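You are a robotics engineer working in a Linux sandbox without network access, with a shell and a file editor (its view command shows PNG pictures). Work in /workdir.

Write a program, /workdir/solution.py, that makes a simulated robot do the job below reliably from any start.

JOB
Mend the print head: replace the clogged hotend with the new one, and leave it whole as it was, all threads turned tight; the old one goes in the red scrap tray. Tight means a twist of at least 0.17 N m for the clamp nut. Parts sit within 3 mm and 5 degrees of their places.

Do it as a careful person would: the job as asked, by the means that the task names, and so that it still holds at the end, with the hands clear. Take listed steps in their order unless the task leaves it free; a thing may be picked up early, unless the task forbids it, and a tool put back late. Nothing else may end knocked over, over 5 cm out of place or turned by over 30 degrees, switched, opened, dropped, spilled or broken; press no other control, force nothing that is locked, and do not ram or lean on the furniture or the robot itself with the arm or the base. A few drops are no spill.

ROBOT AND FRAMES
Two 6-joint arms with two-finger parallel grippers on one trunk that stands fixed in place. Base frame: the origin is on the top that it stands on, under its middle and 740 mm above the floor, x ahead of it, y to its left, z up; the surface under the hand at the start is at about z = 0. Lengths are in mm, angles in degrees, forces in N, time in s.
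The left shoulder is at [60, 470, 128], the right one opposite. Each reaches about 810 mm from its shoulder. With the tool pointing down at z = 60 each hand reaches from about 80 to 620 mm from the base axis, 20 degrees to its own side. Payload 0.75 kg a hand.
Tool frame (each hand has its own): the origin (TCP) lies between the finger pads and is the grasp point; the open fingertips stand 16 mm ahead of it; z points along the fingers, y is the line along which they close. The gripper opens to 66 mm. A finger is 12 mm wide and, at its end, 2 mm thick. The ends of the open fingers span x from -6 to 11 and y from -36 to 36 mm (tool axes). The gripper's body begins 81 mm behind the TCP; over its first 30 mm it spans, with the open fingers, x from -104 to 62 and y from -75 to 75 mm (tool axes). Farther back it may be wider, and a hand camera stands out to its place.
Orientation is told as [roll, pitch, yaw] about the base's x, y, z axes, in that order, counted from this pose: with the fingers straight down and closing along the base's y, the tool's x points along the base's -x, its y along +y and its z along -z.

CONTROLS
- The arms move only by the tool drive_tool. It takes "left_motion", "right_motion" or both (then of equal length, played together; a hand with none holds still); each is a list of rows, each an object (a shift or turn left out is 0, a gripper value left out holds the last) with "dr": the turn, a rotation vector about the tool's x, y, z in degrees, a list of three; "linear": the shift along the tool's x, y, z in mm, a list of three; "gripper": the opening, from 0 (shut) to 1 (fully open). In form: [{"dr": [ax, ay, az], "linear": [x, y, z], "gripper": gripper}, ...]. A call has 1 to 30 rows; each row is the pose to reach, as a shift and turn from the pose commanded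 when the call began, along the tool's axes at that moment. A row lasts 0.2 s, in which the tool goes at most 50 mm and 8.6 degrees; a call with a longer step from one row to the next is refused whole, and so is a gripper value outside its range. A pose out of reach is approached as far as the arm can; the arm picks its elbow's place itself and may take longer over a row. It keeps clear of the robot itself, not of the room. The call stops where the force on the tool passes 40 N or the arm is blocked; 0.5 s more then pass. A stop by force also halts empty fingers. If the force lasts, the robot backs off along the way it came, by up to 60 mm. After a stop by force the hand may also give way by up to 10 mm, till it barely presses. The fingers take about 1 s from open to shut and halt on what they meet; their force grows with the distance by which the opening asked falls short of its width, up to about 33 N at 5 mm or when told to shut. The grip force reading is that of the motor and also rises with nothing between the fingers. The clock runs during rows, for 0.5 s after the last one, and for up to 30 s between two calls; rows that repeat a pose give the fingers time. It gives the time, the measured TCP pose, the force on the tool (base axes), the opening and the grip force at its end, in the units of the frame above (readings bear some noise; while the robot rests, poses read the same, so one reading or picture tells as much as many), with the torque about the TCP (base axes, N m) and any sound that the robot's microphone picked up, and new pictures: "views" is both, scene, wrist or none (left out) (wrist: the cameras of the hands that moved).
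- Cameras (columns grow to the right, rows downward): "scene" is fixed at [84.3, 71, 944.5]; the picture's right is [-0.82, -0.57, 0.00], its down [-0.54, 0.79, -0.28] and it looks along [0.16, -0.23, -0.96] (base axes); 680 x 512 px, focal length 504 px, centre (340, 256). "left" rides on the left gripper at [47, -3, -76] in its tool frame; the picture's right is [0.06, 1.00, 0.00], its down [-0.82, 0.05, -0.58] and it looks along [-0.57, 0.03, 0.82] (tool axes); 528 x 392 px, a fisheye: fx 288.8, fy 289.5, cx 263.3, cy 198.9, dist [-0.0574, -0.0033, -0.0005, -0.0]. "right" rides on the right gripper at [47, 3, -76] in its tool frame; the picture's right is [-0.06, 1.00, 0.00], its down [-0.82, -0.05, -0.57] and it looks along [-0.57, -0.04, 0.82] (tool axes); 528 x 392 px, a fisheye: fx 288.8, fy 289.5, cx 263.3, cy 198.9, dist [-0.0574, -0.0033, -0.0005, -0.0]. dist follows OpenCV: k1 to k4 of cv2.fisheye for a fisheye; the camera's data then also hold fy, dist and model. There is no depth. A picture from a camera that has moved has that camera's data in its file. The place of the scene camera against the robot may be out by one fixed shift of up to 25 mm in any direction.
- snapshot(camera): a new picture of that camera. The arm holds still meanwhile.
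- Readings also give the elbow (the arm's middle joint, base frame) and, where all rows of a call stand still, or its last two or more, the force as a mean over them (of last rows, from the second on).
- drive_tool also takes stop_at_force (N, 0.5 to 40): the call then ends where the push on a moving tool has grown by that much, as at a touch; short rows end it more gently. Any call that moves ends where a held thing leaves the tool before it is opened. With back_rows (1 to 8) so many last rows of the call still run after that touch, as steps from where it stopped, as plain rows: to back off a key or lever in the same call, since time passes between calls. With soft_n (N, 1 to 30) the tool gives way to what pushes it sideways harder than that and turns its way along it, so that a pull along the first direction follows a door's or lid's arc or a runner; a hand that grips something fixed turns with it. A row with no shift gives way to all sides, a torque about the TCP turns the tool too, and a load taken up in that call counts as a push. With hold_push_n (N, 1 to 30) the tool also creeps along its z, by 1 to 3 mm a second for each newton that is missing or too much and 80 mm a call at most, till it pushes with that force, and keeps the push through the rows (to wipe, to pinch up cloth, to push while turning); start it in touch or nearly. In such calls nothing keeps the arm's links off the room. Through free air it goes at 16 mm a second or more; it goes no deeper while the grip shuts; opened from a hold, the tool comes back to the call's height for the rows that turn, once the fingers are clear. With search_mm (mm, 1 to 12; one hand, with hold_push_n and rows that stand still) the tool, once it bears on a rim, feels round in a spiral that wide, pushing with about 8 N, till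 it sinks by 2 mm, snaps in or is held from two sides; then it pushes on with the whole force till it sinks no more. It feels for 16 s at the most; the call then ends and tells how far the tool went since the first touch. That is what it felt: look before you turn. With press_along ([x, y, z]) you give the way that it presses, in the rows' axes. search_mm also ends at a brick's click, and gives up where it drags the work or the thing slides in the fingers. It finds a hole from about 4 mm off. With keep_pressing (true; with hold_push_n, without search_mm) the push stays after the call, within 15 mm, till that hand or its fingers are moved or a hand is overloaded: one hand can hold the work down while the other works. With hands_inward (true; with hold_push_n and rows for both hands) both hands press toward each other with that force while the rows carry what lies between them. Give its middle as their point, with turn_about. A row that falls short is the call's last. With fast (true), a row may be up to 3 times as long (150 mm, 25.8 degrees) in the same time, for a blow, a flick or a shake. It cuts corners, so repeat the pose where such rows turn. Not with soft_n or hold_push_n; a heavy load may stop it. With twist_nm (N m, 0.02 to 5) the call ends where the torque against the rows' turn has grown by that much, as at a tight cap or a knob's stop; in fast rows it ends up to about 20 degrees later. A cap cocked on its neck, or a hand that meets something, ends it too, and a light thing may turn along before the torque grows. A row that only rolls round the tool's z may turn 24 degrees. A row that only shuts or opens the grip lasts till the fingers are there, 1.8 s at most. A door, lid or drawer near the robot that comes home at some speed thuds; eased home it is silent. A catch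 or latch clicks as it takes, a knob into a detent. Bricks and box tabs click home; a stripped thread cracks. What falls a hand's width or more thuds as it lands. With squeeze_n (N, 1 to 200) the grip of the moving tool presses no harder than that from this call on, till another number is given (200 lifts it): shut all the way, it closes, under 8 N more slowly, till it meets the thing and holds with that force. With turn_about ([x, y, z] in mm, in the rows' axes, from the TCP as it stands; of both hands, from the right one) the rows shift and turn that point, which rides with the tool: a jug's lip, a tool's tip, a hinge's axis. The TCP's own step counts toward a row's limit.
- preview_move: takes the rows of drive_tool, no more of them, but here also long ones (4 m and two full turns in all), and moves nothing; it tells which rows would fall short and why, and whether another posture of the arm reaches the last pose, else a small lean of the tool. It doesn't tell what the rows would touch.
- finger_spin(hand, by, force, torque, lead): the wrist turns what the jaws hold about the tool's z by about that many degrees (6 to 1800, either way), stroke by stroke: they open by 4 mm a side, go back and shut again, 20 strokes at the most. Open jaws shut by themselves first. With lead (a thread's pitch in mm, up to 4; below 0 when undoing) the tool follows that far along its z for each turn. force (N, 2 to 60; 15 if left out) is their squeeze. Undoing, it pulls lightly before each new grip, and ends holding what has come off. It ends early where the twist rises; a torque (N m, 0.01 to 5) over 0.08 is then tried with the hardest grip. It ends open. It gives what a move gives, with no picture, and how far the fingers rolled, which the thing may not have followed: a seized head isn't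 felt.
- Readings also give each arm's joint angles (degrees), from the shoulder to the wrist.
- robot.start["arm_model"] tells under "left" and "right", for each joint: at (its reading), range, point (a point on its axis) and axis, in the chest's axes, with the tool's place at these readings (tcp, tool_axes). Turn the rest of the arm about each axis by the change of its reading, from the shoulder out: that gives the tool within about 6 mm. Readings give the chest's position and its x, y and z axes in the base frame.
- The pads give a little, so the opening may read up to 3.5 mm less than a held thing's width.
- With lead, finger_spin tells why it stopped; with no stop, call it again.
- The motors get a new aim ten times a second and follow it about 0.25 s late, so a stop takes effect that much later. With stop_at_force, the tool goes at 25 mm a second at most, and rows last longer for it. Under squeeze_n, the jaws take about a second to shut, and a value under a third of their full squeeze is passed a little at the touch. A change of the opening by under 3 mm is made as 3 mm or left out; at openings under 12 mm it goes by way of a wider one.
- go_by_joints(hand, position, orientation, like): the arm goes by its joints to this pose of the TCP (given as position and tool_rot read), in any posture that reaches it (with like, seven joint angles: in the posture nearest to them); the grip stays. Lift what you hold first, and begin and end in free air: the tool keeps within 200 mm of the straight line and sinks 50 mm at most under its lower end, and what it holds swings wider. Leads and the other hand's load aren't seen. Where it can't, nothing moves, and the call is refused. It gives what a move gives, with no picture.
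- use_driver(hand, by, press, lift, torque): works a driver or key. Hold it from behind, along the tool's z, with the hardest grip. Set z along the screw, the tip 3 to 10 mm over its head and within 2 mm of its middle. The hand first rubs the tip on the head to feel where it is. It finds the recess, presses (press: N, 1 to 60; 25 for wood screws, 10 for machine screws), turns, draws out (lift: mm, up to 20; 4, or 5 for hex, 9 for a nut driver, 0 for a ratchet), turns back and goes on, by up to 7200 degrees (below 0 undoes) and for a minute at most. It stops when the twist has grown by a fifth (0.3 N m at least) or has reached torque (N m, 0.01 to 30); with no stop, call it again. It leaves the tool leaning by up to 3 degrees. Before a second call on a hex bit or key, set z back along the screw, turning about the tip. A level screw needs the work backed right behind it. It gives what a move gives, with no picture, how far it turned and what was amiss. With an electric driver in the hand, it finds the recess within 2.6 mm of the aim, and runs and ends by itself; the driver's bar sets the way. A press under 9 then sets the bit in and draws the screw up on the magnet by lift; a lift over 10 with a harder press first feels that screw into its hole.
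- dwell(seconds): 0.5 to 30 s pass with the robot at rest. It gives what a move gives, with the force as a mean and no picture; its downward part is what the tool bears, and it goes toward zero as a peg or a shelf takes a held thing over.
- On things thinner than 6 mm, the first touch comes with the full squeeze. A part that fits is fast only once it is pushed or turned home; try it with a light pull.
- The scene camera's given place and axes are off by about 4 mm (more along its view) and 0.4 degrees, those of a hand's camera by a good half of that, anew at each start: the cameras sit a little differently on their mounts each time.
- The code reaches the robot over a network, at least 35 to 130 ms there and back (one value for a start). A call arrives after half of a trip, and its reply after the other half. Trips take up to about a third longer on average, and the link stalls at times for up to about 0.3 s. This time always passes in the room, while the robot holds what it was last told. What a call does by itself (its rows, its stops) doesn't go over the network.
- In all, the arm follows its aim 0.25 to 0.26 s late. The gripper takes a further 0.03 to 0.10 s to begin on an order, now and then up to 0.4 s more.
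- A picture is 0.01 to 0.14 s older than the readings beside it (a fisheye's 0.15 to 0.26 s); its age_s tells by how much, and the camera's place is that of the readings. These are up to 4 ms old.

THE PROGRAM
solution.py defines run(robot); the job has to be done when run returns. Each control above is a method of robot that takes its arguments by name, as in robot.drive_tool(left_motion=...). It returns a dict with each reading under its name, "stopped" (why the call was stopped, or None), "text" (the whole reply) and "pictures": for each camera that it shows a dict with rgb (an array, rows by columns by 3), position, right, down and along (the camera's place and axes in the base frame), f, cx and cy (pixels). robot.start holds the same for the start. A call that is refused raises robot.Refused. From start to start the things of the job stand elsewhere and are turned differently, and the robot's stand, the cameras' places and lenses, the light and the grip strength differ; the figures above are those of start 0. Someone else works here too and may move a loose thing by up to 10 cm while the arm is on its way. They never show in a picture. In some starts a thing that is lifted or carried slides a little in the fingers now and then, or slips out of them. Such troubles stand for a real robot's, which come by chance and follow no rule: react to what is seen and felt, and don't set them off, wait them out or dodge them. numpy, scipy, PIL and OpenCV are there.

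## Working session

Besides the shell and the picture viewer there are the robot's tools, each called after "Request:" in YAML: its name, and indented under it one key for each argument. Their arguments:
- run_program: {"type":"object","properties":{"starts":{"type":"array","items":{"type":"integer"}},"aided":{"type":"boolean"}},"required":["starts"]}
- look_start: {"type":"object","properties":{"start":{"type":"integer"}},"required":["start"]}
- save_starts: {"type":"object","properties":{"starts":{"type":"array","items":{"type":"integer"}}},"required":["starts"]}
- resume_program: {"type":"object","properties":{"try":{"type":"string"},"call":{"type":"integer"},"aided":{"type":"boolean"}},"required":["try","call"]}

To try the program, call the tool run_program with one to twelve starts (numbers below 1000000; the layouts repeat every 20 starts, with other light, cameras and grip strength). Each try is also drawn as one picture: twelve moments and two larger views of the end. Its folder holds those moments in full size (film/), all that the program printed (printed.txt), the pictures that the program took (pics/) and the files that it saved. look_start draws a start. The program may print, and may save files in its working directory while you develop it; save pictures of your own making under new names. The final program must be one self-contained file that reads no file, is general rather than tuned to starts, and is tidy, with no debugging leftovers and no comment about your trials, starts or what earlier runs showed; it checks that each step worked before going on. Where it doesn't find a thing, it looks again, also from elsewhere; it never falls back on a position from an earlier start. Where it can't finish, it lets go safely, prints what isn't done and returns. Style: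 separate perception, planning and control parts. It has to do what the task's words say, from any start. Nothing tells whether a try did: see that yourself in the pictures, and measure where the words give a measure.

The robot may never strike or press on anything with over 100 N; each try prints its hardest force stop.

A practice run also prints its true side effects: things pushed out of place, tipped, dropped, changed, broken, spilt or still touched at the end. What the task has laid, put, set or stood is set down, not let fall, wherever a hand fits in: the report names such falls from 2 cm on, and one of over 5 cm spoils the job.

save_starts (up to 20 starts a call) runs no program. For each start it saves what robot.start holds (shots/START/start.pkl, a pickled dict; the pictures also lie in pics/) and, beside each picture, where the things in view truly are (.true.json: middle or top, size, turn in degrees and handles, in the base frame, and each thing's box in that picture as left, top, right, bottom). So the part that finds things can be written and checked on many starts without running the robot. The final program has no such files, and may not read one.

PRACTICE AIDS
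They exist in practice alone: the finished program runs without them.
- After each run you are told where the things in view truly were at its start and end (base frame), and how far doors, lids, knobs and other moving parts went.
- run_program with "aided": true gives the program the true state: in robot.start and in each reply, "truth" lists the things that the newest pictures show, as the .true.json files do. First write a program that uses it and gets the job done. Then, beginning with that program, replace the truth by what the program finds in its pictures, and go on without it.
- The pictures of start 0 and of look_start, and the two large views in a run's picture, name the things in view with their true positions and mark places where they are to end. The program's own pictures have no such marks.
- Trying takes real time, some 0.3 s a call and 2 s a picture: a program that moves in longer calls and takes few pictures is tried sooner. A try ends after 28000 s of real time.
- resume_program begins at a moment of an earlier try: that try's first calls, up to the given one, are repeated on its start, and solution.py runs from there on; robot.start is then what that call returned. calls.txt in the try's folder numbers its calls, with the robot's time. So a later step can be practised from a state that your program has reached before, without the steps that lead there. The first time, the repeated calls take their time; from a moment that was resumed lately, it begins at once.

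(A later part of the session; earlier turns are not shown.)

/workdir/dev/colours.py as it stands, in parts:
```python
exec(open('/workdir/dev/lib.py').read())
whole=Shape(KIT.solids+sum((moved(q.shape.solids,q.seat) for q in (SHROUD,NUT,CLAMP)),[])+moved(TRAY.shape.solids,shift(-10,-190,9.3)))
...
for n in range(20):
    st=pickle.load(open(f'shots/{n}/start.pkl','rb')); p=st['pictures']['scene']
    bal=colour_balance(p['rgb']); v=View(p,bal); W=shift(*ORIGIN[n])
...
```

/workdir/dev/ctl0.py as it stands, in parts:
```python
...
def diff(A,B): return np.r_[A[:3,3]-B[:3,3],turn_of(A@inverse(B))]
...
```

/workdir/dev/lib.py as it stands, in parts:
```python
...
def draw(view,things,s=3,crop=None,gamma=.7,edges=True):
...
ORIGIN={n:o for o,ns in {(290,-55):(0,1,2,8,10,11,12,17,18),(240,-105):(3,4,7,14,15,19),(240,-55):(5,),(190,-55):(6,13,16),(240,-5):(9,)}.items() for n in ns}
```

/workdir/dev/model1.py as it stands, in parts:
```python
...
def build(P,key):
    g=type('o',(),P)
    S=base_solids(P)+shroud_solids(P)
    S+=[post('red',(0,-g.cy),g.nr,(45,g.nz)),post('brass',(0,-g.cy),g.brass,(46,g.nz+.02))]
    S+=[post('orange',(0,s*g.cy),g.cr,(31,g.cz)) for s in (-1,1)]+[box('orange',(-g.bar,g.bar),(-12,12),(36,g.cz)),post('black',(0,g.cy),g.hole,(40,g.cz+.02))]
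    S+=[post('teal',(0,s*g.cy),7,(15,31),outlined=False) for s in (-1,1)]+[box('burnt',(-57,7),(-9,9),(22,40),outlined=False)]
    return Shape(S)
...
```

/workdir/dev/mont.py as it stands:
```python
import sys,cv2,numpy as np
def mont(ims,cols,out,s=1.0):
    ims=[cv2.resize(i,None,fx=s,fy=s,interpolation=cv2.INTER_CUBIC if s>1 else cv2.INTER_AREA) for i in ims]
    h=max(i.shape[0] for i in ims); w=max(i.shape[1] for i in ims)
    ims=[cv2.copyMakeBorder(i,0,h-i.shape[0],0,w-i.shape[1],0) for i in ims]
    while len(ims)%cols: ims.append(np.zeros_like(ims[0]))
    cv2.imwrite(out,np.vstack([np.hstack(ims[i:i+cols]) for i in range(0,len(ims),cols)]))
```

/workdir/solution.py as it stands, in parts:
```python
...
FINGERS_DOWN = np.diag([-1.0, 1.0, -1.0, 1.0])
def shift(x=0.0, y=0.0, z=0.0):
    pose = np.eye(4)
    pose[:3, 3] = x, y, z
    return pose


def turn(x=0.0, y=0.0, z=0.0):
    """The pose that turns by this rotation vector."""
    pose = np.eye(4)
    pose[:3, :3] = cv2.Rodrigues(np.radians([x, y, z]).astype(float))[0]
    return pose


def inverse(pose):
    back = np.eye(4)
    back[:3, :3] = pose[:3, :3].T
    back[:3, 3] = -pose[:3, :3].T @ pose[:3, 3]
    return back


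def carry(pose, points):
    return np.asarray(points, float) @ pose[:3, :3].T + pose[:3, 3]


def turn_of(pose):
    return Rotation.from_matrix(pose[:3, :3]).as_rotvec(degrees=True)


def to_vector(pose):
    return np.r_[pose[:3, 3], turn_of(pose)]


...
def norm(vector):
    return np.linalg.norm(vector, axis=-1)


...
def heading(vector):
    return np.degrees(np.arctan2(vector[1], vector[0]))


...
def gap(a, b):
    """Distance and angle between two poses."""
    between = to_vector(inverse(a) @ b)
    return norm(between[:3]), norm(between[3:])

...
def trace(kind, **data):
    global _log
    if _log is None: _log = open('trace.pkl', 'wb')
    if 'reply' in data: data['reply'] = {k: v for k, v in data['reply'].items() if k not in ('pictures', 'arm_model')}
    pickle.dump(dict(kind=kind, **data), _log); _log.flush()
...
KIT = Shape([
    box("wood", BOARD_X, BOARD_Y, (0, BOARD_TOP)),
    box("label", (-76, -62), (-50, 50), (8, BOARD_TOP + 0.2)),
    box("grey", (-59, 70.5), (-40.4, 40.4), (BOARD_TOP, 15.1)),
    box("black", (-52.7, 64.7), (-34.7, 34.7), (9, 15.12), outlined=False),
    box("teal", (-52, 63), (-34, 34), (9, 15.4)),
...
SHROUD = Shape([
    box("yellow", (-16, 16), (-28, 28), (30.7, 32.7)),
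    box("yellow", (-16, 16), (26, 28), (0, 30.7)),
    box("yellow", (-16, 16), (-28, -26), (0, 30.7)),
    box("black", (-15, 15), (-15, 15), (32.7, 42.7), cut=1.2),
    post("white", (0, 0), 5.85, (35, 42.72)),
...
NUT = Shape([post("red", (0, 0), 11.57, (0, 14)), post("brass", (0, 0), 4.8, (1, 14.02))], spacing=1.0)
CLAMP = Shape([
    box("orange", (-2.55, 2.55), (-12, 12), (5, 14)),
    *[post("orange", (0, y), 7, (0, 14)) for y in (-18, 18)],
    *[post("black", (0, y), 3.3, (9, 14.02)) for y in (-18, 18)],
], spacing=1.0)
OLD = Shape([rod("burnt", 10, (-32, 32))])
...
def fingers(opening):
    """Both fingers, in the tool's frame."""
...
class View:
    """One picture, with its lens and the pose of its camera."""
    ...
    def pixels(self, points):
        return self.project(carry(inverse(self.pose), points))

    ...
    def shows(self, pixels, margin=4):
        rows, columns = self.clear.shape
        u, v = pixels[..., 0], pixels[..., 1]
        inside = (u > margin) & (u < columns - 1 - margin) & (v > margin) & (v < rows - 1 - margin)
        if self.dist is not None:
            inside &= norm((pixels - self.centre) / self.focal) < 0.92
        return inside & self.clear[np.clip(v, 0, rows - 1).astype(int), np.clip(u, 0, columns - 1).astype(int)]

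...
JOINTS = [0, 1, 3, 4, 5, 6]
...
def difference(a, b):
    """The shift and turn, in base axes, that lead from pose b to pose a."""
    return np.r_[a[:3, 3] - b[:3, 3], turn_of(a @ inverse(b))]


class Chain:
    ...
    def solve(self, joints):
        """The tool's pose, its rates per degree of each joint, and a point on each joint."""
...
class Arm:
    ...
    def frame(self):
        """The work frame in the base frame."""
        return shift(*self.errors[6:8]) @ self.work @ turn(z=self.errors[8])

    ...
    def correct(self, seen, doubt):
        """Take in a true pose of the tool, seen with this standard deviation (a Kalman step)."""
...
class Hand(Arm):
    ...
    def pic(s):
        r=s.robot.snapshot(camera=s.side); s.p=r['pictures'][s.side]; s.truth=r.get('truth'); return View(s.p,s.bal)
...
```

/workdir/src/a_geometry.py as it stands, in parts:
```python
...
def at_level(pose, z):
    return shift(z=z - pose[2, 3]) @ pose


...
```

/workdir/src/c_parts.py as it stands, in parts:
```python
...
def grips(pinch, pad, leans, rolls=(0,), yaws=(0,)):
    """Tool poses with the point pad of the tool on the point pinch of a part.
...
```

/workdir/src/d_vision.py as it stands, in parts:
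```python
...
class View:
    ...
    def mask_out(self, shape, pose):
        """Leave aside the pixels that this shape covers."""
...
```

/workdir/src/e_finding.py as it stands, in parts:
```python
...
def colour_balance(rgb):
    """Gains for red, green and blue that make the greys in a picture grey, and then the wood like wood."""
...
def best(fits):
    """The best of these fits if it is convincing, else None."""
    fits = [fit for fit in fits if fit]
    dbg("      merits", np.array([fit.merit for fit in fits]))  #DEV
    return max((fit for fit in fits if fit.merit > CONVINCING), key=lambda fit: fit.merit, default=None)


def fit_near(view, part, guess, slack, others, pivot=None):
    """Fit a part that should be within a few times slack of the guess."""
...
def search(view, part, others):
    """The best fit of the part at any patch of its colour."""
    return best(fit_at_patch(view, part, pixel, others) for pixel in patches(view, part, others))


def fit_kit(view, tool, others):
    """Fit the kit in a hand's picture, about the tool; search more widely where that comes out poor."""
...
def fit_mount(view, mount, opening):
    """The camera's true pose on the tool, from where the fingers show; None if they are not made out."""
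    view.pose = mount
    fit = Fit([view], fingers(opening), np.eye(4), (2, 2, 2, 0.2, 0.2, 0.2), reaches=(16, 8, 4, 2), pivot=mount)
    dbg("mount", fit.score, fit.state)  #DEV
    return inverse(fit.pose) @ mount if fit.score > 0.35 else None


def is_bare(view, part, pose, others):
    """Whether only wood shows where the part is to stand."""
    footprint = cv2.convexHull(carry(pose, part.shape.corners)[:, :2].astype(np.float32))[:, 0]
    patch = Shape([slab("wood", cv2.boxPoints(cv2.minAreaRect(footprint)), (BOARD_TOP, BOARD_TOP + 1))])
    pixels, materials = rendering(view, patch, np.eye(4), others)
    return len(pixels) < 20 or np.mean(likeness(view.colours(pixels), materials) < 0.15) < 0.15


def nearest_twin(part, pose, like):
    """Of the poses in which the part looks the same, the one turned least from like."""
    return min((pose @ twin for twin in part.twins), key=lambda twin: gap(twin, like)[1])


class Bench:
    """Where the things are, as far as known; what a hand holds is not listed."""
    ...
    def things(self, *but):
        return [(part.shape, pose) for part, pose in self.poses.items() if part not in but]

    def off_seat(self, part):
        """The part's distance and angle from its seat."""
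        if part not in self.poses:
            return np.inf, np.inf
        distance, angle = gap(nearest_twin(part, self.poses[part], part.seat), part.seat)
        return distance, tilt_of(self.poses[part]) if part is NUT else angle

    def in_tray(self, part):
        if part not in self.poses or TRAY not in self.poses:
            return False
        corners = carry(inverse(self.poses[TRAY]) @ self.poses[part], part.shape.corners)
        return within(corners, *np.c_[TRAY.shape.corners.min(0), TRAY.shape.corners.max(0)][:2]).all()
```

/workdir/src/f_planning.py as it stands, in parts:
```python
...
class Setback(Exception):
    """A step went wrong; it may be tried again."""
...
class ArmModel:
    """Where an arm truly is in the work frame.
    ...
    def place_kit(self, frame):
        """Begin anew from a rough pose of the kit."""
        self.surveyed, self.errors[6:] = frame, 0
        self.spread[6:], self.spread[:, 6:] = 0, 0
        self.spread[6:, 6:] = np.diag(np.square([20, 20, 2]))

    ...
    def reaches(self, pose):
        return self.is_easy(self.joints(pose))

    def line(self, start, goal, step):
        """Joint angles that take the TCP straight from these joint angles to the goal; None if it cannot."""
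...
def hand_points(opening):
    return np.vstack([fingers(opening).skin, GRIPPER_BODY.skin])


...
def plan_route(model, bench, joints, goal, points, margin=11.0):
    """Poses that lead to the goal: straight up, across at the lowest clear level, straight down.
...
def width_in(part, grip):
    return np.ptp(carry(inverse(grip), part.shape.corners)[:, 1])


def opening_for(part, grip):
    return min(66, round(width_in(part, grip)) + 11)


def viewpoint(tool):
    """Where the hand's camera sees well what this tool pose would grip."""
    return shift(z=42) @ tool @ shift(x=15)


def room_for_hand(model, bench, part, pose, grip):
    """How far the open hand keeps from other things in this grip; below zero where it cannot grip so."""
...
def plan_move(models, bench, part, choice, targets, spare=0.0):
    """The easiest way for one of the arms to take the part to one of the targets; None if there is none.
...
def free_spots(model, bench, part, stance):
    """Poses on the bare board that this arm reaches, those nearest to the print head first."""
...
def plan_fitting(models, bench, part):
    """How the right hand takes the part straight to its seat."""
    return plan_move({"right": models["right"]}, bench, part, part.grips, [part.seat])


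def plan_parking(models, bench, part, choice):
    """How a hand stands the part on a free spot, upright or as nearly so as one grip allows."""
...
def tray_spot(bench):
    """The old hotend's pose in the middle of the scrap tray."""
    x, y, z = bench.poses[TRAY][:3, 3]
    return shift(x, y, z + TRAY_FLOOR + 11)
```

```bash
cd /workdir && cat > src/g_control.py <<'E'


# =============================================================================
# Control: one soft arm
# =============================================================================

PLAY = np.array([0.1, 0.55, 0.3, 0.2, 0.2, 0.05])        # degrees by which friction holds each joint back
STIFFNESS = np.array([1.1, 5.0, 4.0, 0.65, 1.6, 0.12])   # N m for each degree that a joint trails
FINGERTIPS = (3.0, 0.0, 13.0)


class Arm:
    """Moves one hand to true poses in the work frame.

    Each joint trails its command by a sag, which is learnt on the way (lag), and by its friction,
    which turns with the direction of travel (PLAY). Both are added to the commands.
    """

    def __init__(self, robot, side):
        self.robot, self.side = robot, side
        self.model = ArmModel(robot.start, side)
        self.chain = self.model.chain
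        self._read(robot.start)
        self.command, self.lag = self.joints.copy(), np.zeros(6)

    def _read(self, reply):
        self.reply = reply  #DEV
        told = shift(*reply[self.side + "_position"])
        told[:3, :3] = Rotation.from_euler("xyz", reply[self.side + "_tool_rot"], degrees=True).as_matrix()
        coarse = np.array(reply[self.side + "_joint angles"])[JOINTS]
        fine = self.chain.joints(told @ FINGERS_DOWN, coarse)
        self.joints = coarse if fine is None else fine
        self.opening = reply[self.side + "_gripper_width"]
        self.force = np.array(reply[self.side + "_contact_force"])
        self.torque = np.array(reply[self.side + "_wrist_torque"])

    @property
    def pose(self):
        return self.model.pose(self.joints)

    def height_over(self, pose):
        return carry(self.pose, FINGERTIPS)[2] - carry(pose, FINGERTIPS)[2]

    def drive(self, commands, opening=None, free=True, **options):
        """Play joint commands as rows; free says that the hand touches nothing."""
        rows = [self.command]
        for command in commands:
            distance, angle = gap(self.chain.pose(rows[-1]), self.chain.pose(command))
            count = int(max(distance / 45, angle / (23 if options.get("fast") else 8.2))) + 1
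            rows += list(np.linspace(rows[-1], command, count + 1)[1:])
        size = 7 if options.get("fast") else 20
        for first in range(1, len(rows), size):
            batch, before = rows[first:first + size], self.joints
            origin = inverse(self.chain.pose(self.command))
            steps = [to_vector(origin @ self.chain.pose(command)).tolist() for command in batch]
            motion = [{"linear": step[:3], "dr": step[3:]} for step in steps]
            if opening is not None:
                motion[0]["gripper"] = float(np.clip(opening / 66, 0, 1))
            reply = self.robot.drive_tool(**{self.side + "_motion": motion}, **options)
            self._read(reply)
            trace("drive", side=self.side, cmd=batch[-1], q=self.joints, pose=self.pose, reply=reply)  #DEV
            if reply.get("heard") or reply["stopped"]: dbg("!!", reply["time"], reply.get("heard"), reply["stopped"])  #DEV
            if reply["stopped"]:
                self.command = self.joints.copy()
                raise Setback(f"the {self.side} arm was stopped: {reply['stopped']}")
            if free:
                self._learn_lag(batch, before)
            self.command = batch[-1]

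    def _learn_lag(self, commands, before):
        """Follow the middle of each joint's play from what the last commands did."""
        strain = np.clip(self.command - before - self.lag, -PLAY, PLAY)
        for change in np.diff([self.command, *commands], axis=0):
            strain = np.clip(strain + change, -PLAY, PLAY)
        lead, moved = commands[-1] - self.joints, self.joints - before
        if len(commands) == 1:
            strain = np.sign(moved) * PLAY
        self.lag = self.lag + np.where(np.abs(moved) > 0.12, 0.5 * (lead - strain - self.lag), 0)
        self.lag = np.clip(self.lag, lead - 1.1 * PLAY, lead + 1.1 * PLAY)

    def _command_for(self, joints, coming_from):
        return joints + self.lag + PLAY * np.clip((joints - coming_from) / 0.03, -1, 1)

    def _joints_for(self, pose):
        joints = self.model.joints(pose, self.joints)
        if joints is None:
            raise Setback(f"a pose is out of the {self.side} arm's reach")
        return joints

    def go(self, *poses, step=30.0, free=True):
        """Move straight from pose to pose, by step mm a row."""
        joints, commands = self.joints, []
        for pose in poses:
            path = self.model.line(joints, pose, step)
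            if path is None:
                raise Setback(f"a pose is out of the {self.side} arm's reach")
            commands += [self._command_for(*pair) for pair in zip(path, [joints] + path)]
            joints, commands = path[-1], commands + commands[-1:]
        self.drive(commands, free=free)

    def settle(self, pose, point=FINGERTIPS, across=0.4, height=0.7, angle=0.8, tries=10):
        """Nudge the joints till this point of the tool is where the pose has it."""
        tip, main = shift(*point), [0, 1, 4]
        for _ in range(tries):
            miss = difference(pose @ tip, self.pose @ tip)
            if norm(miss[:2]) < across and abs(miss[2]) < height and norm(miss[3:]) < angle:
                break
            change = self._joints_for(pose) - self.joints
            if norm(miss[3:]) < angle and np.abs(change[2:4]).max() < angle / 2:
                rates = np.array([carry(self.model.pose(self.joints + 0.1 * axis), point) - carry(self.pose, point)
                                  for axis in np.eye(6)[main]]) / 0.1
                fine = np.linalg.solve(rates.T, miss[:3])
                change = np.zeros(6)
                change[main] = np.where(np.abs(fine) * norm(rates) > 0.6 * np.array([across, height, across]), fine, 0)
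            else:
                change[np.abs(change) < [0.05, 0.08, 0.15, 0.15, 0.15, 0.2]] = 0
            self.drive([self._command_for(self.joints + 0.8 * change, self.joints)])
        dbg("   settle", _, difference(pose @ tip, self.pose @ tip))  #DEV

    def lower(self, pose, beyond):
        """Go straight down toward the pose, and at most so far beyond it, till something bears the hand."""
        aim, joints = self.height_over(pose), self.joints
        while aim > -beyond and self.height_over(pose) - aim < 3.5:
            aim = max(aim - 2.5, -beyond)
            joints, coming_from = self._joints_for(shift(z=aim) @ pose), joints
            self.drive([self._command_for(joints, coming_from)], free=False)
            dbg("   lower", aim, difference(self.pose @ shift(*FINGERTIPS), pose @ shift(*FINGERTIPS)), self.force)  #DEV
        return self.height_over(pose)

    def push(self, pose, force, point=FINGERTIPS):
        """Keep over this pose, at the present height, and bear down with this force; below zero it pulls up."""
        joints = self._joints_for(shift(z=self.height_over(pose)) @ pose)
        tool, rates, _ = self.chain.solve(joints)
        load = np.array([0.0, 0.0, -force])
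        torques = (np.degrees(rates[:3].T @ load) + rates[3:].T @ np.cross(tool[:3, :3] @ point, load)) / 1000
        command = joints + self.lag + torques / STIFFNESS
        self.drive([(self.command + command) / 2, command], free=False)
        dbg("   push", force, difference(self.pose @ shift(*point), pose @ shift(*point)), self.force)  #DEV

    def relax(self):
        """Stop bearing on anything, without moving."""
        self.drive([self.joints + self.lag] * 2, free=False)

    def set_fingers(self, opening, squeeze=200):
        self.drive([self.command] * 2, opening, free=False, squeeze_n=squeeze)

    def roll(self, wrist, rise=0.0, step=22.0):
        """Turn the wrist alone to this angle, by step degrees a row, while the hand rises."""
        end = self.chain.joints(shift(z=rise) @ self.chain.pose(self.command), self.command)
        end[5] = wrist
        count = int(abs(wrist - self.command[5]) / step) + 1
        self.drive([*np.linspace(self.command, end, count + 1)[1:], end], free=False, fast=step > 8)


class Hand(Arm):
    """An arm with its camera and what it holds."""

    def __init__(self, robot, side, bench):
        super().__init__(robot, side)
        self.bench, self.outward = bench, 1 if side == "left" else -1
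        picture = self._picture()
        self.balance = colour_balance(picture["rgb"])
        self.mount = inverse(self.chain.pose(self.joints)) @ View(picture).told
        self.calibrated = self.resting = False
        self.held = self.grip = None

    def _picture(self):
        reply = self.robot.snapshot(camera=self.side)
        self.shot = reply  #DEV
        return reply["pictures"][self.side]

    def travel(self, goal):
        """Go to the goal over whatever stands in the way."""
        points = hand_points(round(self.opening))
        if self.held:
            points = np.vstack([points, carry(inverse(self.grip), self.held.shape.skin)])
        self.go(*plan_route(self.model, self.bench, self.joints, goal, points))
        self.resting = False

    def rest(self):
        """Go up, and aside to where the arm hides nothing."""
        if not self.resting:
            shoulder = self.chain.points[0]
            goal = inverse(self.model.frame) @ shift(shoulder[0] + 200, shoulder[1], 230) @ FINGERS_DOWN
            self.go(at_level(self.pose, max(self.pose[2, 3], 105)), goal, step=45)
            self.resting = True

    def arrive(self):
        """Come from the rest to the kit, and learn from the pictures how camera and hand truly stand."""
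        self.travel(shift(-10, 45 * self.outward, 130) @ FINGERS_DOWN)
        self.look()
        for x, y in () if self.calibrated else ((30, 95), (60, 150), (20, 240)):
            self.go(shift(x, y * self.outward, 105) @ FINGERS_DOWN)
            self.set_fingers(44)
            picture = self._picture()
            self.balance = colour_balance(picture["rgb"])
            mount = fit_mount(View(picture, self.balance), self.mount, self.opening)
            if mount is not None:
                self.mount, self.calibrated = mount, True
                break
        self.set_fingers(66)
        for y, z in ((20, 110), (70, 150), (0, 150)):
            self.go(shift(-10, y * self.outward, z) @ FINGERS_DOWN)
            if self.look().sees_kit and self.calibrated:
                return
        raise Setback(f"the {self.side} camera does not make out the kit and its fingers")

    def look(self):
        """A view from the hand; where it shows the print head, the hand's pose is set right by it."""
        view = View(self._picture(), self.balance)
        view.pose = self.pose @ self.mount
        view.mask_out(fingers(round(self.opening)), self.pose)
        others = self.bench.things(KIT)
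        if self.held:
            others.append((self.held.shape, self.pose @ inverse(self.grip)))
        fit = view.shows(view.pixels(CARRIAGE.skin)).mean() > 0.2 and fit_kit(view, self.pose, others)
        view.sees_kit = bool(fit)
        if fit:
            self.model.correct(self.joints, fit)
            view.pose = self.pose @ self.mount
            dbg("  look", self.side, len(PICS), "t", self.reply["time"], fit.merit, fit.support, fit.state)  #DEV
        else: dbg("  look", self.side, len(PICS), "t", self.reply["time"], "no kit")  #DEV
        keep_view(self, view)  #DEV
        return view

    def look_at_load(self):
        """Look, and see how the held part sits in the fingers."""
        view = self.look()
        self.check_hold()
        guess, pivot = self.pose @ inverse(self.grip), self.pose @ shift(*FINGERTIPS)
        roll = 6 if self.held in (OLD, NEW) else 0.7
        for slack in ((2, 0.3, 2, roll, 5, 0.7), (5, 0.5, 5, roll, 15, 1)):
            fit = fit_near(view, self.held, guess, slack, self.bench.things(), pivot)
            if fit and (fit.merit > 0.35 or slack[0] > 2):
                self.grip = inverse(fit.pose) @ self.pose
                dbg("  load", fit.merit, fit.support, fit.state, "+-", np.sqrt(np.diag(fit.spread)))  #DEV
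                keep_fit(self.held, fit)  #DEV
                return view
        raise Setback(f"the {self.held.name} is not made out between the fingers")

    def close_on(self, part, pose):
        """Grip the part, which has this pose."""
        grip = inverse(pose) @ self.pose
        self.set_fingers(width_in(part, grip) - 9)
        dbg("  closed", part.name, self.opening, width_in(part, grip))  #DEV
        if abs(self.opening + 1 - width_in(part, grip)) > 4:
            self.set_fingers(opening_for(part, grip))
            raise Setback(f"the fingers missed the {part.name}")
        self.held, self.grip, self.gripped = part, grip, self.opening
        del self.bench.poses[part]

    def check_hold(self):
        if self.held and self.opening < self.gripped - 4:
            part, self.held = self.held, None
            raise Setback(f"the {part.name} slipped out of the fingers")

    def let_go(self):
        self.relax()
        self.set_fingers(opening_for(self.held, self.grip))
        self.bench.poses[self.held], self.held = self.pose @ inverse(self.grip), None

    def withdraw(self):
        """Draw the open fingers back from what they held, to where the camera sees it."""
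        back = self.pose @ shift(z=-18)
        self.go(back, step=10)
        self.travel(viewpoint(back @ shift(z=18)))
E
cat > src/h_job.py <<'E'


# =============================================================================
# The job
# =============================================================================

WRIST_STROKE = 160.0
TIGHT = 0.27


class Repair:
    """The steps of the repair; each one can be taken up again after a setback."""

    def __init__(self, robot):
        self.robot, self.bench = robot, Bench()
        self.right, self.left = Hand(robot, "right", self.bench), Hand(robot, "left", self.bench)
        self.hands = {"right": self.right, "left": self.left}
        self.models = {side: hand.model for side, hand in self.hands.items()}

    # ----- finding things

    def survey(self):
        """With the hands out of the way, find the kit and the loose things in the scene camera's picture."""
        self.left.rest()
        self.right.rest()
        picture = self.robot.snapshot(camera="scene")["pictures"]["scene"]
        view = View(picture, colour_balance(picture["rgb"]))
        kit = search(view, KIT, [])
        if not kit:
            raise Setback("the repair kit is not in the scene camera's picture")
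        for model in self.models.values():
            model.place_kit(shift(*kit.pose[:2, 3]) @ turn(z=heading(kit.pose[:3, 0])))
        view.pose = inverse(kit.pose) @ view.pose
        keep_scene(picture, view)  #DEV
        for part in (TRAY, NEW, SHROUD, CLAMP, NUT, OLD):
            if part is TRAY or self.bench.off_seat(part)[0] > 10:
                self.spot(view, part)

    def spot(self, view, part, slack=(4, 4, 3, 5, 5, 6)):
        """Look for the part where it was and else in the whole view; tell whether it was seen."""
        others, guess = self.bench.things(part), self.bench.poses.get(part)
        fit = guess is not None and fit_near(view, part, guess, slack, others)
        if not fit or fit.merit < 0.3:
            fit = best([fit, search(view, part, others)])
        if fit:
            self.bench.poses[part] = fit.pose if guess is None else nearest_twin(part, fit.pose, guess)
            dbg("  spot", part.name, fit.merit, fit.support, to_vector(self.bench.poses[part]))  #DEV
            keep_fit(part, fit)  #DEV
        return bool(fit)

    def use(self, side):
        """Make the other hand give way, and bring this one to the kit."""
        hand = self.hands[side]
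        (self.left if hand is self.right else self.right).rest()
        if hand.resting or not hand.calibrated:
            hand.arrive()
        return hand

    def find(self, part):
        """Make sure that the part's place is known: by the scene camera, else by each hand's from all over the bench."""
        if part not in self.bench.poses:
            self.survey()
        for side, x, y in product(self.hands, (0, -120), (0, 150, 280)):
            goal = shift(x, y * self.hands[side].outward, 150) @ FINGERS_DOWN
            if part not in self.bench.poses and self.models[side].reaches(goal):
                hand = self.use(side)
                hand.travel(goal)
                self.spot(hand.look(), part)
        if part not in self.bench.poses:
            raise Setback(f"the {part.name} is nowhere to be seen")

    # ----- taking and putting

    def reach(self, part, plan):
        """Bring open fingers round the part as plan() says, planning anew from each closer look."""
        for _ in range(5):
            self.find(part)
            move = plan()
            if not move:
                raise Setback(f"no hand can get at the {part.name}")
            hand = self.use(move.side)
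            dbg("reach", part.name, move.side, to_vector(move.pose @ move.grip @ FINGERS_DOWN), "to", to_vector(move.target @ move.grip @ FINGERS_DOWN))  #DEV
            hand.set_fingers(66)
            hand.travel(viewpoint(move.pose @ move.grip))
            if not self.spot(hand.look(), part):
                del self.bench.poses[part]
                continue
            earlier, move = move, plan()
            if move and move.side == earlier.side and np.less(gap(move.pose, earlier.pose), (20, 100)).all():
                break
        else:
            raise Setback(f"the {part.name} is not where it was seen")
        hand.set_fingers(opening_for(part, move.grip))
        hand.travel(move.pose @ move.grip @ shift(z=-26))
        self.spot(hand.look(), part, (1.5, 1.5, 1.5, 2, 2, 2))
        pose = nearest_twin(part, self.bench.poses[part], move.pose)
        if gap(pose, move.pose)[0] > 8:
            raise Setback(f"the {part.name} has moved")
        move.pose = pose
        hand.settle(pose @ move.grip @ shift(z=-24), across=1.2, height=3, angle=1.5)
        hand.go(pose @ move.grip @ shift(z=-1), step=8)
        hand.settle(pose @ move.grip, across=0.6, height=1.0, tries=6)
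        return move

    def lift(self, hand, height):
        """Raise what the hand holds straight up, and see how it is held."""
        start = hand.pose
        for rise in np.arange(6, height, 8):
            hand.go(shift(z=rise) @ start, step=4, free=False)
            dbg("   lift", rise, difference(hand.pose, start), hand.force)  #DEV
            if hand.height_over(start) < rise - 7:
                hand.let_go()
                raise Setback("a part does not come free")
        hand.go(shift(z=height) @ start, step=8)
        hand.look_at_load()

    def set_down(self, hand, target):
        """Set what the hand holds down on the target below it, let go, and see where it lies."""
        part = hand.held
        hand.go(shift(z=6) @ target @ hand.grip, step=10)
        hand.settle(shift(z=5) @ target @ hand.grip, across=2, height=1.5, tries=4)
        hand.lower(target @ hand.grip, beyond=12)
        hand.check_hold()
        hand.let_go()
        hand.withdraw()
        if not self.spot(hand.look(), part):
            del self.bench.poses[part]

    def park(self, hand, first):
        """Stand what the hand holds on the first spot, or on the next one that is seen to be free."""
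        part, stance = hand.held, turn(*turn_of(first))
        taken = []
        for spot in [first] + free_spots(self.right.model, self.bench, part, stance):
            if any(gap(spot, other)[0] < 45 for other in taken):
                continue
            if room_for_hand(hand.model, self.bench, part, shift(z=1.5) @ spot, hand.grip) < 8:
                continue
            hand.travel(shift(z=35) @ spot @ hand.grip @ shift(x=25))
            view = hand.look_at_load()
            if is_bare(view, part, spot, self.bench.things(KIT) + [(part.shape, hand.pose @ inverse(hand.grip))]):
                hand.travel(shift(z=25) @ spot @ hand.grip)
                return self.set_down(hand, spot)
            dbg("  spot taken", spot[:3, 3])  #DEV
            taken.append(spot)
        raise Setback(f"there is no free spot for the {part.name}")

    def fetch(self, part):
        """Get the part into the right hand, in a grip that suits its seat; lay it handier first if need be."""
        def plan():
            return (plan_fitting(self.models, self.bench, part)
                    or plan_parking(self.models, self.bench, part, part.loose_grips))

        for _ in range(5):
            move = self.reach(part, plan)
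            hand = self.hands[move.side]
            hand.close_on(part, move.pose)
            self.lift(hand, 25)
            if move.target is part.seat:
                return
            self.park(hand, move.target)
        raise Setback(f"the {part.name} does not come to lie handily")

    def insert(self, part, seat, depth):
        """Lower the part in the right hand onto the seat, till it is less than depth above it."""
        hand = self.right
        hand.travel(shift(z=part.entry + 6) @ seat @ hand.grip)
        for offset in ((0, 0), (0, 0), (0.7, 0), (-0.7, 0), (0, 0.7), (0, -0.7)):
            for height, across in ((4, 0.6), (2, 0.3)):
                if not hand.look_at_load().sees_kit:
                    raise Setback("the print head is not made out")
                goal = shift(*offset) @ seat @ hand.grip
                hand.settle(shift(z=part.entry + height) @ goal, inverse(hand.grip)[:3, 3], across)
            left = hand.lower(goal, beyond=4)
            hand.look_at_load()
            dbg("inserted", part.name, left, difference(hand.pose @ inverse(hand.grip), seat))  #DEV
            if (hand.pose @ inverse(hand.grip))[2, 3] - seat[2, 3] < depth:
                return
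            hand.go(shift(z=part.entry + 4) @ goal, step=4, free=False)
        raise Setback(f"the {part.name} does not go into its place")

    # ----- taking the head apart

    def hold_carriage(self):
        """Press on the motor with the shut left fingers, from the side, so that the right hand has room."""
        hand, tip = self.left, (3.7, 0, 16)
        press = shift(*MOTOR_TOP) @ turn(z=45) @ turn(y=48) @ turn(z=-45) @ FINGERS_DOWN @ inverse(shift(*tip))
        hand.go(shift(20, 60, 70) @ press)
        hand.set_fingers(0)
        hand.go(shift(8, 8, 30) @ press)
        hand.look()
        hand.go(shift(z=8) @ press, step=10)
        hand.look()
        hand.settle(shift(z=3) @ press, tip, across=1, height=1.5, tries=5)
        hand.lower(press, beyond=8)
        for force in (8, 16, 24, 28):
            hand.push(hand.pose, force, tip)
        return press

    def remove_shroud(self):
        self.use("left")
        press = self.hold_carriage()
        self.left.resting = True
        try:
            move = self.reach(SHROUD, lambda: plan_parking({"right": self.right.model}, self.bench, SHROUD, SHROUD.grips))
            self.right.close_on(SHROUD, move.pose)
            start = self.right.pose
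            for force in range(4, 35, 3):
                self.right.push(start, -force)
                if self.right.height_over(start) > SHROUD.entry - 2:
                    break
            self.right.go(shift(z=20) @ start, free=False)
        finally:
            self.left.resting = False
            self.left.relax()
            self.left.go(shift(8, 8, 30) @ press, shift(20, 60, 70) @ press, step=15)
            self.left.rest()
        self.lift(self.right, 12)
        self.park(self.right, move.target)

    def take_off(self, part):
        move = self.reach(part, lambda: plan_parking({"right": self.right.model}, self.bench, part, part.grips))
        self.right.close_on(part, move.pose)
        self.lift(self.right, part.entry + 8)
        self.park(self.right, move.target)

    def grip_nut(self, wrist, squeeze=200):
        """With the open fingers round the nut, wind the wrist to this angle and grip the nut in their middle."""
        hand = self.right
        hand.roll(wrist)
        self.spot(hand.look(), NUT, (0.3, 0.3, 1.5, 1, 1, 0.1))
        nut = at_level(NUT.seat, self.bench.poses[NUT][2, 3]) @ turn(z=heading(-hand.pose[:3, 0]))
        hand.settle(nut @ NUT.grips[0], (0, 0, 12), across=0.5, tries=6)
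        hand.close_on(NUT, nut)
        return nut[2, 3]

    def remove_nut(self):
        hand = self.right
        move = self.reach(NUT, lambda: plan_parking({"right": hand.model}, self.bench, NUT, NUT.grips))
        for _ in range(12):
            level = self.grip_nut(WRIST_STROKE)
            hand.roll(-WRIST_STROKE, THREAD_PITCH * WRIST_STROKE / 180)
            if level > STUD_TOP - 2.5:
                hand.go(shift(z=4) @ hand.pose, step=2, free=False)
                hand.look_at_load()
                dbg("nut level", (hand.pose @ inverse(hand.grip))[2, 3])  #DEV
                if (hand.pose @ inverse(hand.grip))[2, 3] > STUD_TOP + 0.7:
                    break
            hand.let_go()
        else:
            raise Setback("the clamp nut does not come off")
        self.lift(hand, 12)
        self.park(hand, move.target)

    def scrap_old(self):
        self.find(TRAY)
        hand = self.right
        move = self.reach(OLD, lambda: plan_move({"right": hand.model}, self.bench, OLD, OLD.grips, [tray_spot(self.bench)], -5))
        hand.close_on(OLD, move.pose)
        self.lift(hand, 20)
        hand.travel(shift(z=50) @ tray_spot(self.bench) @ hand.grip @ shift(x=40))
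        self.spot(hand.look_at_load(), TRAY)
        hand.travel(shift(z=30) @ tray_spot(self.bench) @ hand.grip)
        self.set_down(hand, tray_spot(self.bench))
        if not self.bench.in_tray(OLD):
            raise Setback("the clogged hotend is not in the tray")

    # ----- building it up

    def fit(self, part):
        self.fetch(part)
        self.insert(part, part.seat, 1.5)
        self.right.let_go()
        self.right.withdraw()
        self.spot(self.right.look(), part)
        dbg("FITTED", part.name, self.bench.off_seat(part))  #DEV


def run(robot):
    trace("start", start=robot.start)  #DEV
    job = Repair(robot)
    steps = [job.survey, job.remove_shroud, job.remove_nut, lambda: job.take_off(CLAMP), job.scrap_old,
             lambda: job.fit(NEW), lambda: job.fit(CLAMP)]
    for n, step in enumerate(steps):
        dbg("== STEP", n)
        try:
            step()
        except Setback as e:
            dbg("SETBACK", e); print(e)
            return
        save_state(job, n)
E
cat > dev/debug.py <<'E'
import pickle, time as _time
np.set_printoptions(precision=2, suppress=True, linewidth=200)
_log = None
PICS = []
def trace(kind, **data):
    global _log
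    if _log is None: _log = open('trace.pkl', 'wb')
    if 'reply' in data: data['reply'] = {k: v for k, v in data['reply'].items() if k not in ('pictures', 'arm_model')}
    pickle.dump(dict(kind=kind, **data), _log); _log.flush()
def dbg(*a):
    with open('dbg.txt', 'a') as f: print(*[('%.2f' % x if isinstance(x, (float, np.floating)) else np.array(x) if isinstance(x, tuple) else x) for x in a], file=f)
def keep_view(h, view):
    PICS.append(1)
    trace('pic', tag='', side=h.side, pic=h.shot['pictures'][h.side], bal=h.balance, mount=h.mount, w=h.opening, cam=view.pose, q=h.joints,
          parts={p.name: T for p, T in h.bench.poses.items()}, held=h.held and (h.held.name, h.pose @ inverse(h.grip)), truth=h.shot.get('truth'))
def keep_scene(pic, view):
    dbg('  scene', len(PICS)); PICS.append(1)
    trace('pic', tag='scene', side='scene', pic=pic, bal=colour_balance(pic['rgb']), mount=None, cam=view.pose, parts={'repair kit': np.eye(4)}, held=None)
def keep_fit(part, fit): trace('fit', name=part.name, pose=fit.pose, n=len(PICS) - 1)
def save_state(job, n):
    hs = {}
    for s, h in job.hands.items():
        d = {k: v for k, v in h.__dict__.items() if k not in ('robot', 'bench', 'model', 'chain', 'held', 'reply', 'shot')}
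        hs[s] = (d, {k: v for k, v in h.model.__dict__.items() if k != 'chain'}, h.held and h.held.name)
    t = max(h.reply['time'] for h in job.hands.values())
    trace('state', n=n, t=t, hands=hs, poses={p.name: T for p, T in job.bench.poses.items()}); dbg('state', n, 't', t)
def load_state(robot, run, n):
    T = []
    with open(f'/workdir/runs/{run}/trace.pkl', 'rb') as f:
        try:
            while True: T.append(pickle.load(f))
        except EOFError: pass
    st = [t for t in T if t['kind'] == 'state' and t['n'] == n][-1]
    robot.start['arm_model'] = [t for t in T if t['kind'] == 'start'][0]['start']['arm_model']
    trace('start', start=robot.start)
    job = Repair(robot); P = {p.name: p for p in (KIT, TRAY, SHROUD, NUT, CLAMP, OLD, NEW)}
    job.bench.poses = {P[k]: v for k, v in st['poses'].items()}
    for s, (d, m, held) in st['hands'].items():
        h = job.hands[s]; h.__dict__.update(d); h.model.__dict__.update(m); h.held = P.get(held)
    return job
E
cat > dev/build.sh <<'E'
#!/bin/bash
# build.sh [extra.py] : development build;  build.sh final : the tidy program
cd /workdir
if [ "$1" = final ]; then cat src/*.py | grep -v '#DEV' > solution.py
else cat src/*.py dev/debug.py $1 > solution.py; fi
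python3 -m py_compile solution.py && wc -l solution.py
E
chmod +x dev/build.sh; dev/build.sh
cat >> dev/lib.py <<'E'
PARTS={p.name:p for p in (KIT,TRAY,SHROUD,NUT,CLAMP,OLD,NEW)}
import os
def runname(r): return sorted(os.listdir('/workdir/runs'))[-1] if r=='-' else r if '_' in r else [d for d in sorted(os.listdir('/workdir/runs')) if d.endswith('_start'+r)][-1]
def pics(run):
    T=load(runname(run)); P=[t for t in T if t['kind']=='pic']
    for t in P:
        if t.get('held'): t['parts'][t['held'][0]]=t['held'][1]
        t['before']=dict(t['parts'])
    for t in T:
        if t['kind']=='fit': P[t['n']]['parts'][t['name']]=t['pose']
    return P
def view_of(t):
    v=View(t['pic'],t['bal']); v.pose=t['cam']; v.t=t
    if t.get('mount') is not None: v.tool=v.pose@inverse(t['mount']); v.mask_out(fingers(round(t['w'])),v.tool)
    return v
def things_of(t,*but): return [(PARTS[k].shape,T) for k,T in t['parts'].items() if PARTS[k] not in but]
E
cat > dev/show.py <<'E'
exec(open('/workdir/dev/lib.py').read())
P=pics(sys.argv[1]); s=float(os.environ.get('S',1.5)); ims=[]
for a in sys.argv[2:]:
    t=P[int(a)]; v=view_of(t); c=os.environ.get('C'); z=os.environ.get('Z')
    crop=eval(c) if c else (carry(v.tool,(0,0,22)),int(z)) if z else None
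    im=draw(v,things_of(t),s=s,crop=crop,edges=os.environ.get('E','1')=='1'); cv2.putText(im,a,(5,20),0,.7,(0,255,255),2); ims.append(im)
mont(ims,int(os.environ.get('N',2)),'/workdir/view/a.png')
E
cat > dev/last.sh <<'E'
#!/bin/bash
d=$(ls -d /workdir/runs/*${1:+$1} | tail -1); [[ "$1" =~ ^[0-9]+$ ]] && d=$(ls -d /workdir/runs/*_start$1 | tail -1)
cat $d/dbg.txt | sed -E 's/([^ ])  +/\1 /g; s/\[ /[/g; s/ \]/]/g' | grep -v "${X:-merits}"
E
cat > dev/t_scene.py <<'E'
exec(open('/workdir/dev/lib.py').read())
for n in range(20):
    st=pickle.load(open(f'shots/{n}/start.pkl','rb')); p=st['pictures']['scene']
    t=time.time(); bal=colour_balance(p['rgb']); v=View(p,bal); f=search(v,KIT,[]); B=Bench()
    if not f: print(n,'no kit'); continue
    M={s:ArmModel(st,s) for s in ('right','left')}
    for m in M.values(): m.place_kit(shift(*ORIGIN[n]))
    v.pose=inverse(f.pose)@v.pose; s=f'{n} {bal} kit {f.merit:.2f} {f.pose[:2,3]-ORIGIN[n]} {turn_of(f.pose)}'
    g=search(v,NEW,B.things()); B.poses[NEW]=g.pose; B.poses[TRAY]=shift(-10,-190,9.3); s+=f' new {g.merit:.2f} {g.pose[:3,3].round()} {time.time()-t:.1f}s'; t=time.time()
    for part in (SHROUD,NUT,CLAMP):
        m=plan_parking({'right':M['right']},B,part,part.grips); B.poses[part]=m.target; s+=f' {m.target[:2,3]}'
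    B.poses[OLD]=tray_spot(B); s+=f' {time.time()-t:.1f}s'; t=time.time()
    m=plan_fitting(M,B,NEW) or plan_parking(M,B,NEW,NEW.loose_grips)
    s+=f' | {m.side} {to_vector(m.pose@m.grip@FINGERS_DOWN).round()} {to_vector(m.target@m.grip@FINGERS_DOWN).round()}' if m else ' NO MOVE'
    print(s.replace('  ',' ').replace('  ',' '),'%.1fs'%(time.time()-t))
E
python3 dev/t_scene.py
```

```text
1611 solution.py
0 [1.03 1. 1.01] kit 0.33 [ 5.08 -11.12] [-0.58 0.36 0.3 ] new 0.48 [-115. 126. 11.] 7.7s [30. 90.] [ 0. -80.] [ 70. -90.] 2.1s | right [-115. 127. 22. 2. 0. 73.] [-41. 71. 31. 0. 6. 180.] 1.5s
1 [1. 1. 0.98] kit 0.37 [-23.78 -1.25] [0.04 1.41 0.79] new 0.45 [-164. 52. 10.] 7.8s [30. 90.] [ 0. -80.] [ 70. -90.] 2.1s | right [-166. 60. 21. 9. 7. 114.] [-18. 4. 42. -20. -5. 1.] 0.0s
2 no kit
3 [1.03 1. 0.97] kit 0.47 [ 3.31 13.46] [-0.13 0.73 0.22] new 0.44 [-95. 89. 20.] 7.5s [30. 90.] [ 0. -80.] [ 70. -90.] 1.1s | right [-102. 88. 31. -7. 3. -175.] [-18. 0. 42. 0. -5. 0.] 0.0s
4 [1.01 1. 0.98] kit 0.50 [13.4 -9.14] [-0.31 0.7 0.01] new 0.56 [-46. 160. 19.] 6.9s [30. 90.] [ 0. -80.] [ 70. -90.] 1.1s | right [-40. 162. 31. 2. -4. 22.] [-18. 0. 42. 0. -5. 0.] 0.0s
5 [1.01 1. 0.99] kit 0.50 [-15.37 9.43] [-0.09 0.76 0.24] new 0.55 [-44. 94. 19.] 7.1s [30. 90.] [ 0. -80.] [ 70. -90.] 1.4s | right [-39. 89. 30. -1. -3. -45.] [-18. -1. 42. 4. -5. -0.] 0.0s
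6 [0.98 1. 1.02] kit 0.51 [-2.35 0.94] [0.32 0.22 0.02] new 0.53 [-59. 76. 19.] 6.6s [30. 90.] [ 0. -80.] [ 70. -90.] 1.1s | right [-52. 75. 30. -2. -3. -9.] [-18. 0. 42. 0. -5. 0.] 0.0s
7 [1. 1. 1.01] kit 0.47 [12.7 1.21] [0.24 0.18 0.48] new 0.57 [-15. 86. 19.] 7.5s [50. 90.] [ 0. -80.] [ 70. -90.] 1.2s | right [-9. 89. 30. 4. -3. 33.] [-18. 0. 42. 0. -5. 0.] 0.0s
8 [0.94 1. 1.06] kit 0.50 [8.7 0.92] [0.08 0.5 0.4 ] new 0.50 [-34. 224. 20.] 6.9s [30. 90.] [ 0. -80.] [ 70. -90.] 2.1s | left [-35. 226. 31. -7. -3. 67.] [-41. 78. 31. -0. -13. 180.] 1.9s
9 [0.96 1. 1.01] kit 0.47 [-10.89 -16.11] [0.14 0.53 0.14] new 0.57 [-50. 214. 20.] 7.2s [30. 90.] [ 0. -80.] [ 70. -90.] 3.3s | left [-48. 219. 30. -5. -3. 57.] [-35. 72. 31. -8. 0. 0.] 1.9s
10 [1. 1. 0.98] kit 0.46 [ 5.62 -1.22] [-0.09 0.87 0.36] new 0.58 [-33. 177. 20.] 7.3s [30. 90.] [ 0. -80.] [ 70. -90.] 2.1s | right [-39. 177. 31. 17. -18. 156.] [-20. 2. 42. -12. -15. 2.] 0.1s
11 [1. 1. 1.] kit 0.43 [8.29 1.93] [0.12 0.3 0.09] new 0.41 [-95. 74. 11.] 7.3s [30. 90.] [ 0. -80.] [ 70. -90.] 2.1s | right [-100. 78. 23. 12. -8. 136.] [-18. 0. 42. 0. -5. 0.] 0.0s
12 [0.94 1. 1.04] kit 0.42 [ -5.15 -13.72] [0.04 1.64 0.7 ] new 0.56 [-92. 157. 10.] 7.6s [30. 90.] [ 0. -80.] [ 70. -90.] 2.1s | left [-89. 159. 21. 12. 15. 87.] [-41. 78. 31. -0. -19. 179.] 1.4s
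13 [0.98 1. 1.01] kit 0.50 [ 3.41 -8.61] [-0.67 1.14 -0.05] new 0.46 [-69. 177. 20.] 7.2s [30. 90.] [ 0. -80.] [ 70. -90.] 1.1s | left [-74. 180. 30. 0. 22. 177.] [-35. 73. 31. -16. 0. 0.] 1.6s
14 [0.98 1. 1.01] kit 0.42 [-16.46 -0.14] [-0.04 0.96 0.41] new 0.53 [-21. 203. 17.] 7.3s [30. 90.] [ 0. -80.] [ 70. -90.] 1.1s | left [ -22. 206. 27. -6. -29. -170.] [-41. 78. 31. -0. -19. 179.] 1.4s
15 [1.06 1. 0.93] kit 0.41 [-9.54 9.07] [-0.04 0.98 0.26] new 0.50 [ 1. 194. 20.] 5.9s [30. 90.] [ 0. -80.] [ 70. -90.] 1.1s | right [ -2. 198. 32. 21. -4. 128.] [-20. -1. 42. 4. -15. -1.] 0.1s
16 [0.99 1. 0.95] kit 0.53 [ 4.44 -13.64] [-0.25 0.3 0.07] new 0.60 [-53. 154. 20.] 7.2s [30. 90.] [ 0. -80.] [ 70. -90.] 1.1s | right [-52. 155. 31. -0. 0. 65.] [-41. 79. 31. -0. -6. 180.] 1.4s
17 [0.87 1. 1.08] kit 0.34 [ 1.48 -8.75] [-0.13 0.15 0.19] new 0.53 [-28. 226. 20.] 6.9s [30. 90.] [ 0. -80.] [ 70. -90.] 2.1s | left [-26. 227. 31. -9. 2. 4.] [-41. 78. 31. -0. -13. 180.] 2.0s
18 [0.96 1. 1.05] kit 0.46 [-6.41 9.05] [0.31 1.11 0.24] new 0.48 [-134. 122. 11.] 7.5s [30. 90.] [ 0. -80.] [ 70. -90.] 2.1s | right [-131. 115. 22. -17. 8. -88.] [-18. 3. 42. -16. -5. 1.] 0.1s
19 [1.01 1. 0.99] kit 0.46 [-8.96 9.84] [-0.02 1.37 0.01] new 0.49 [-156. 136. 11.] 7.6s [30. 90.] [ 0. -80.] [ 70. -90.] 1.1s | right [-154. 144. 22. 15. 8. 97.] [-18. -2. 42. 12. -5. -1.] 0.0s
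```

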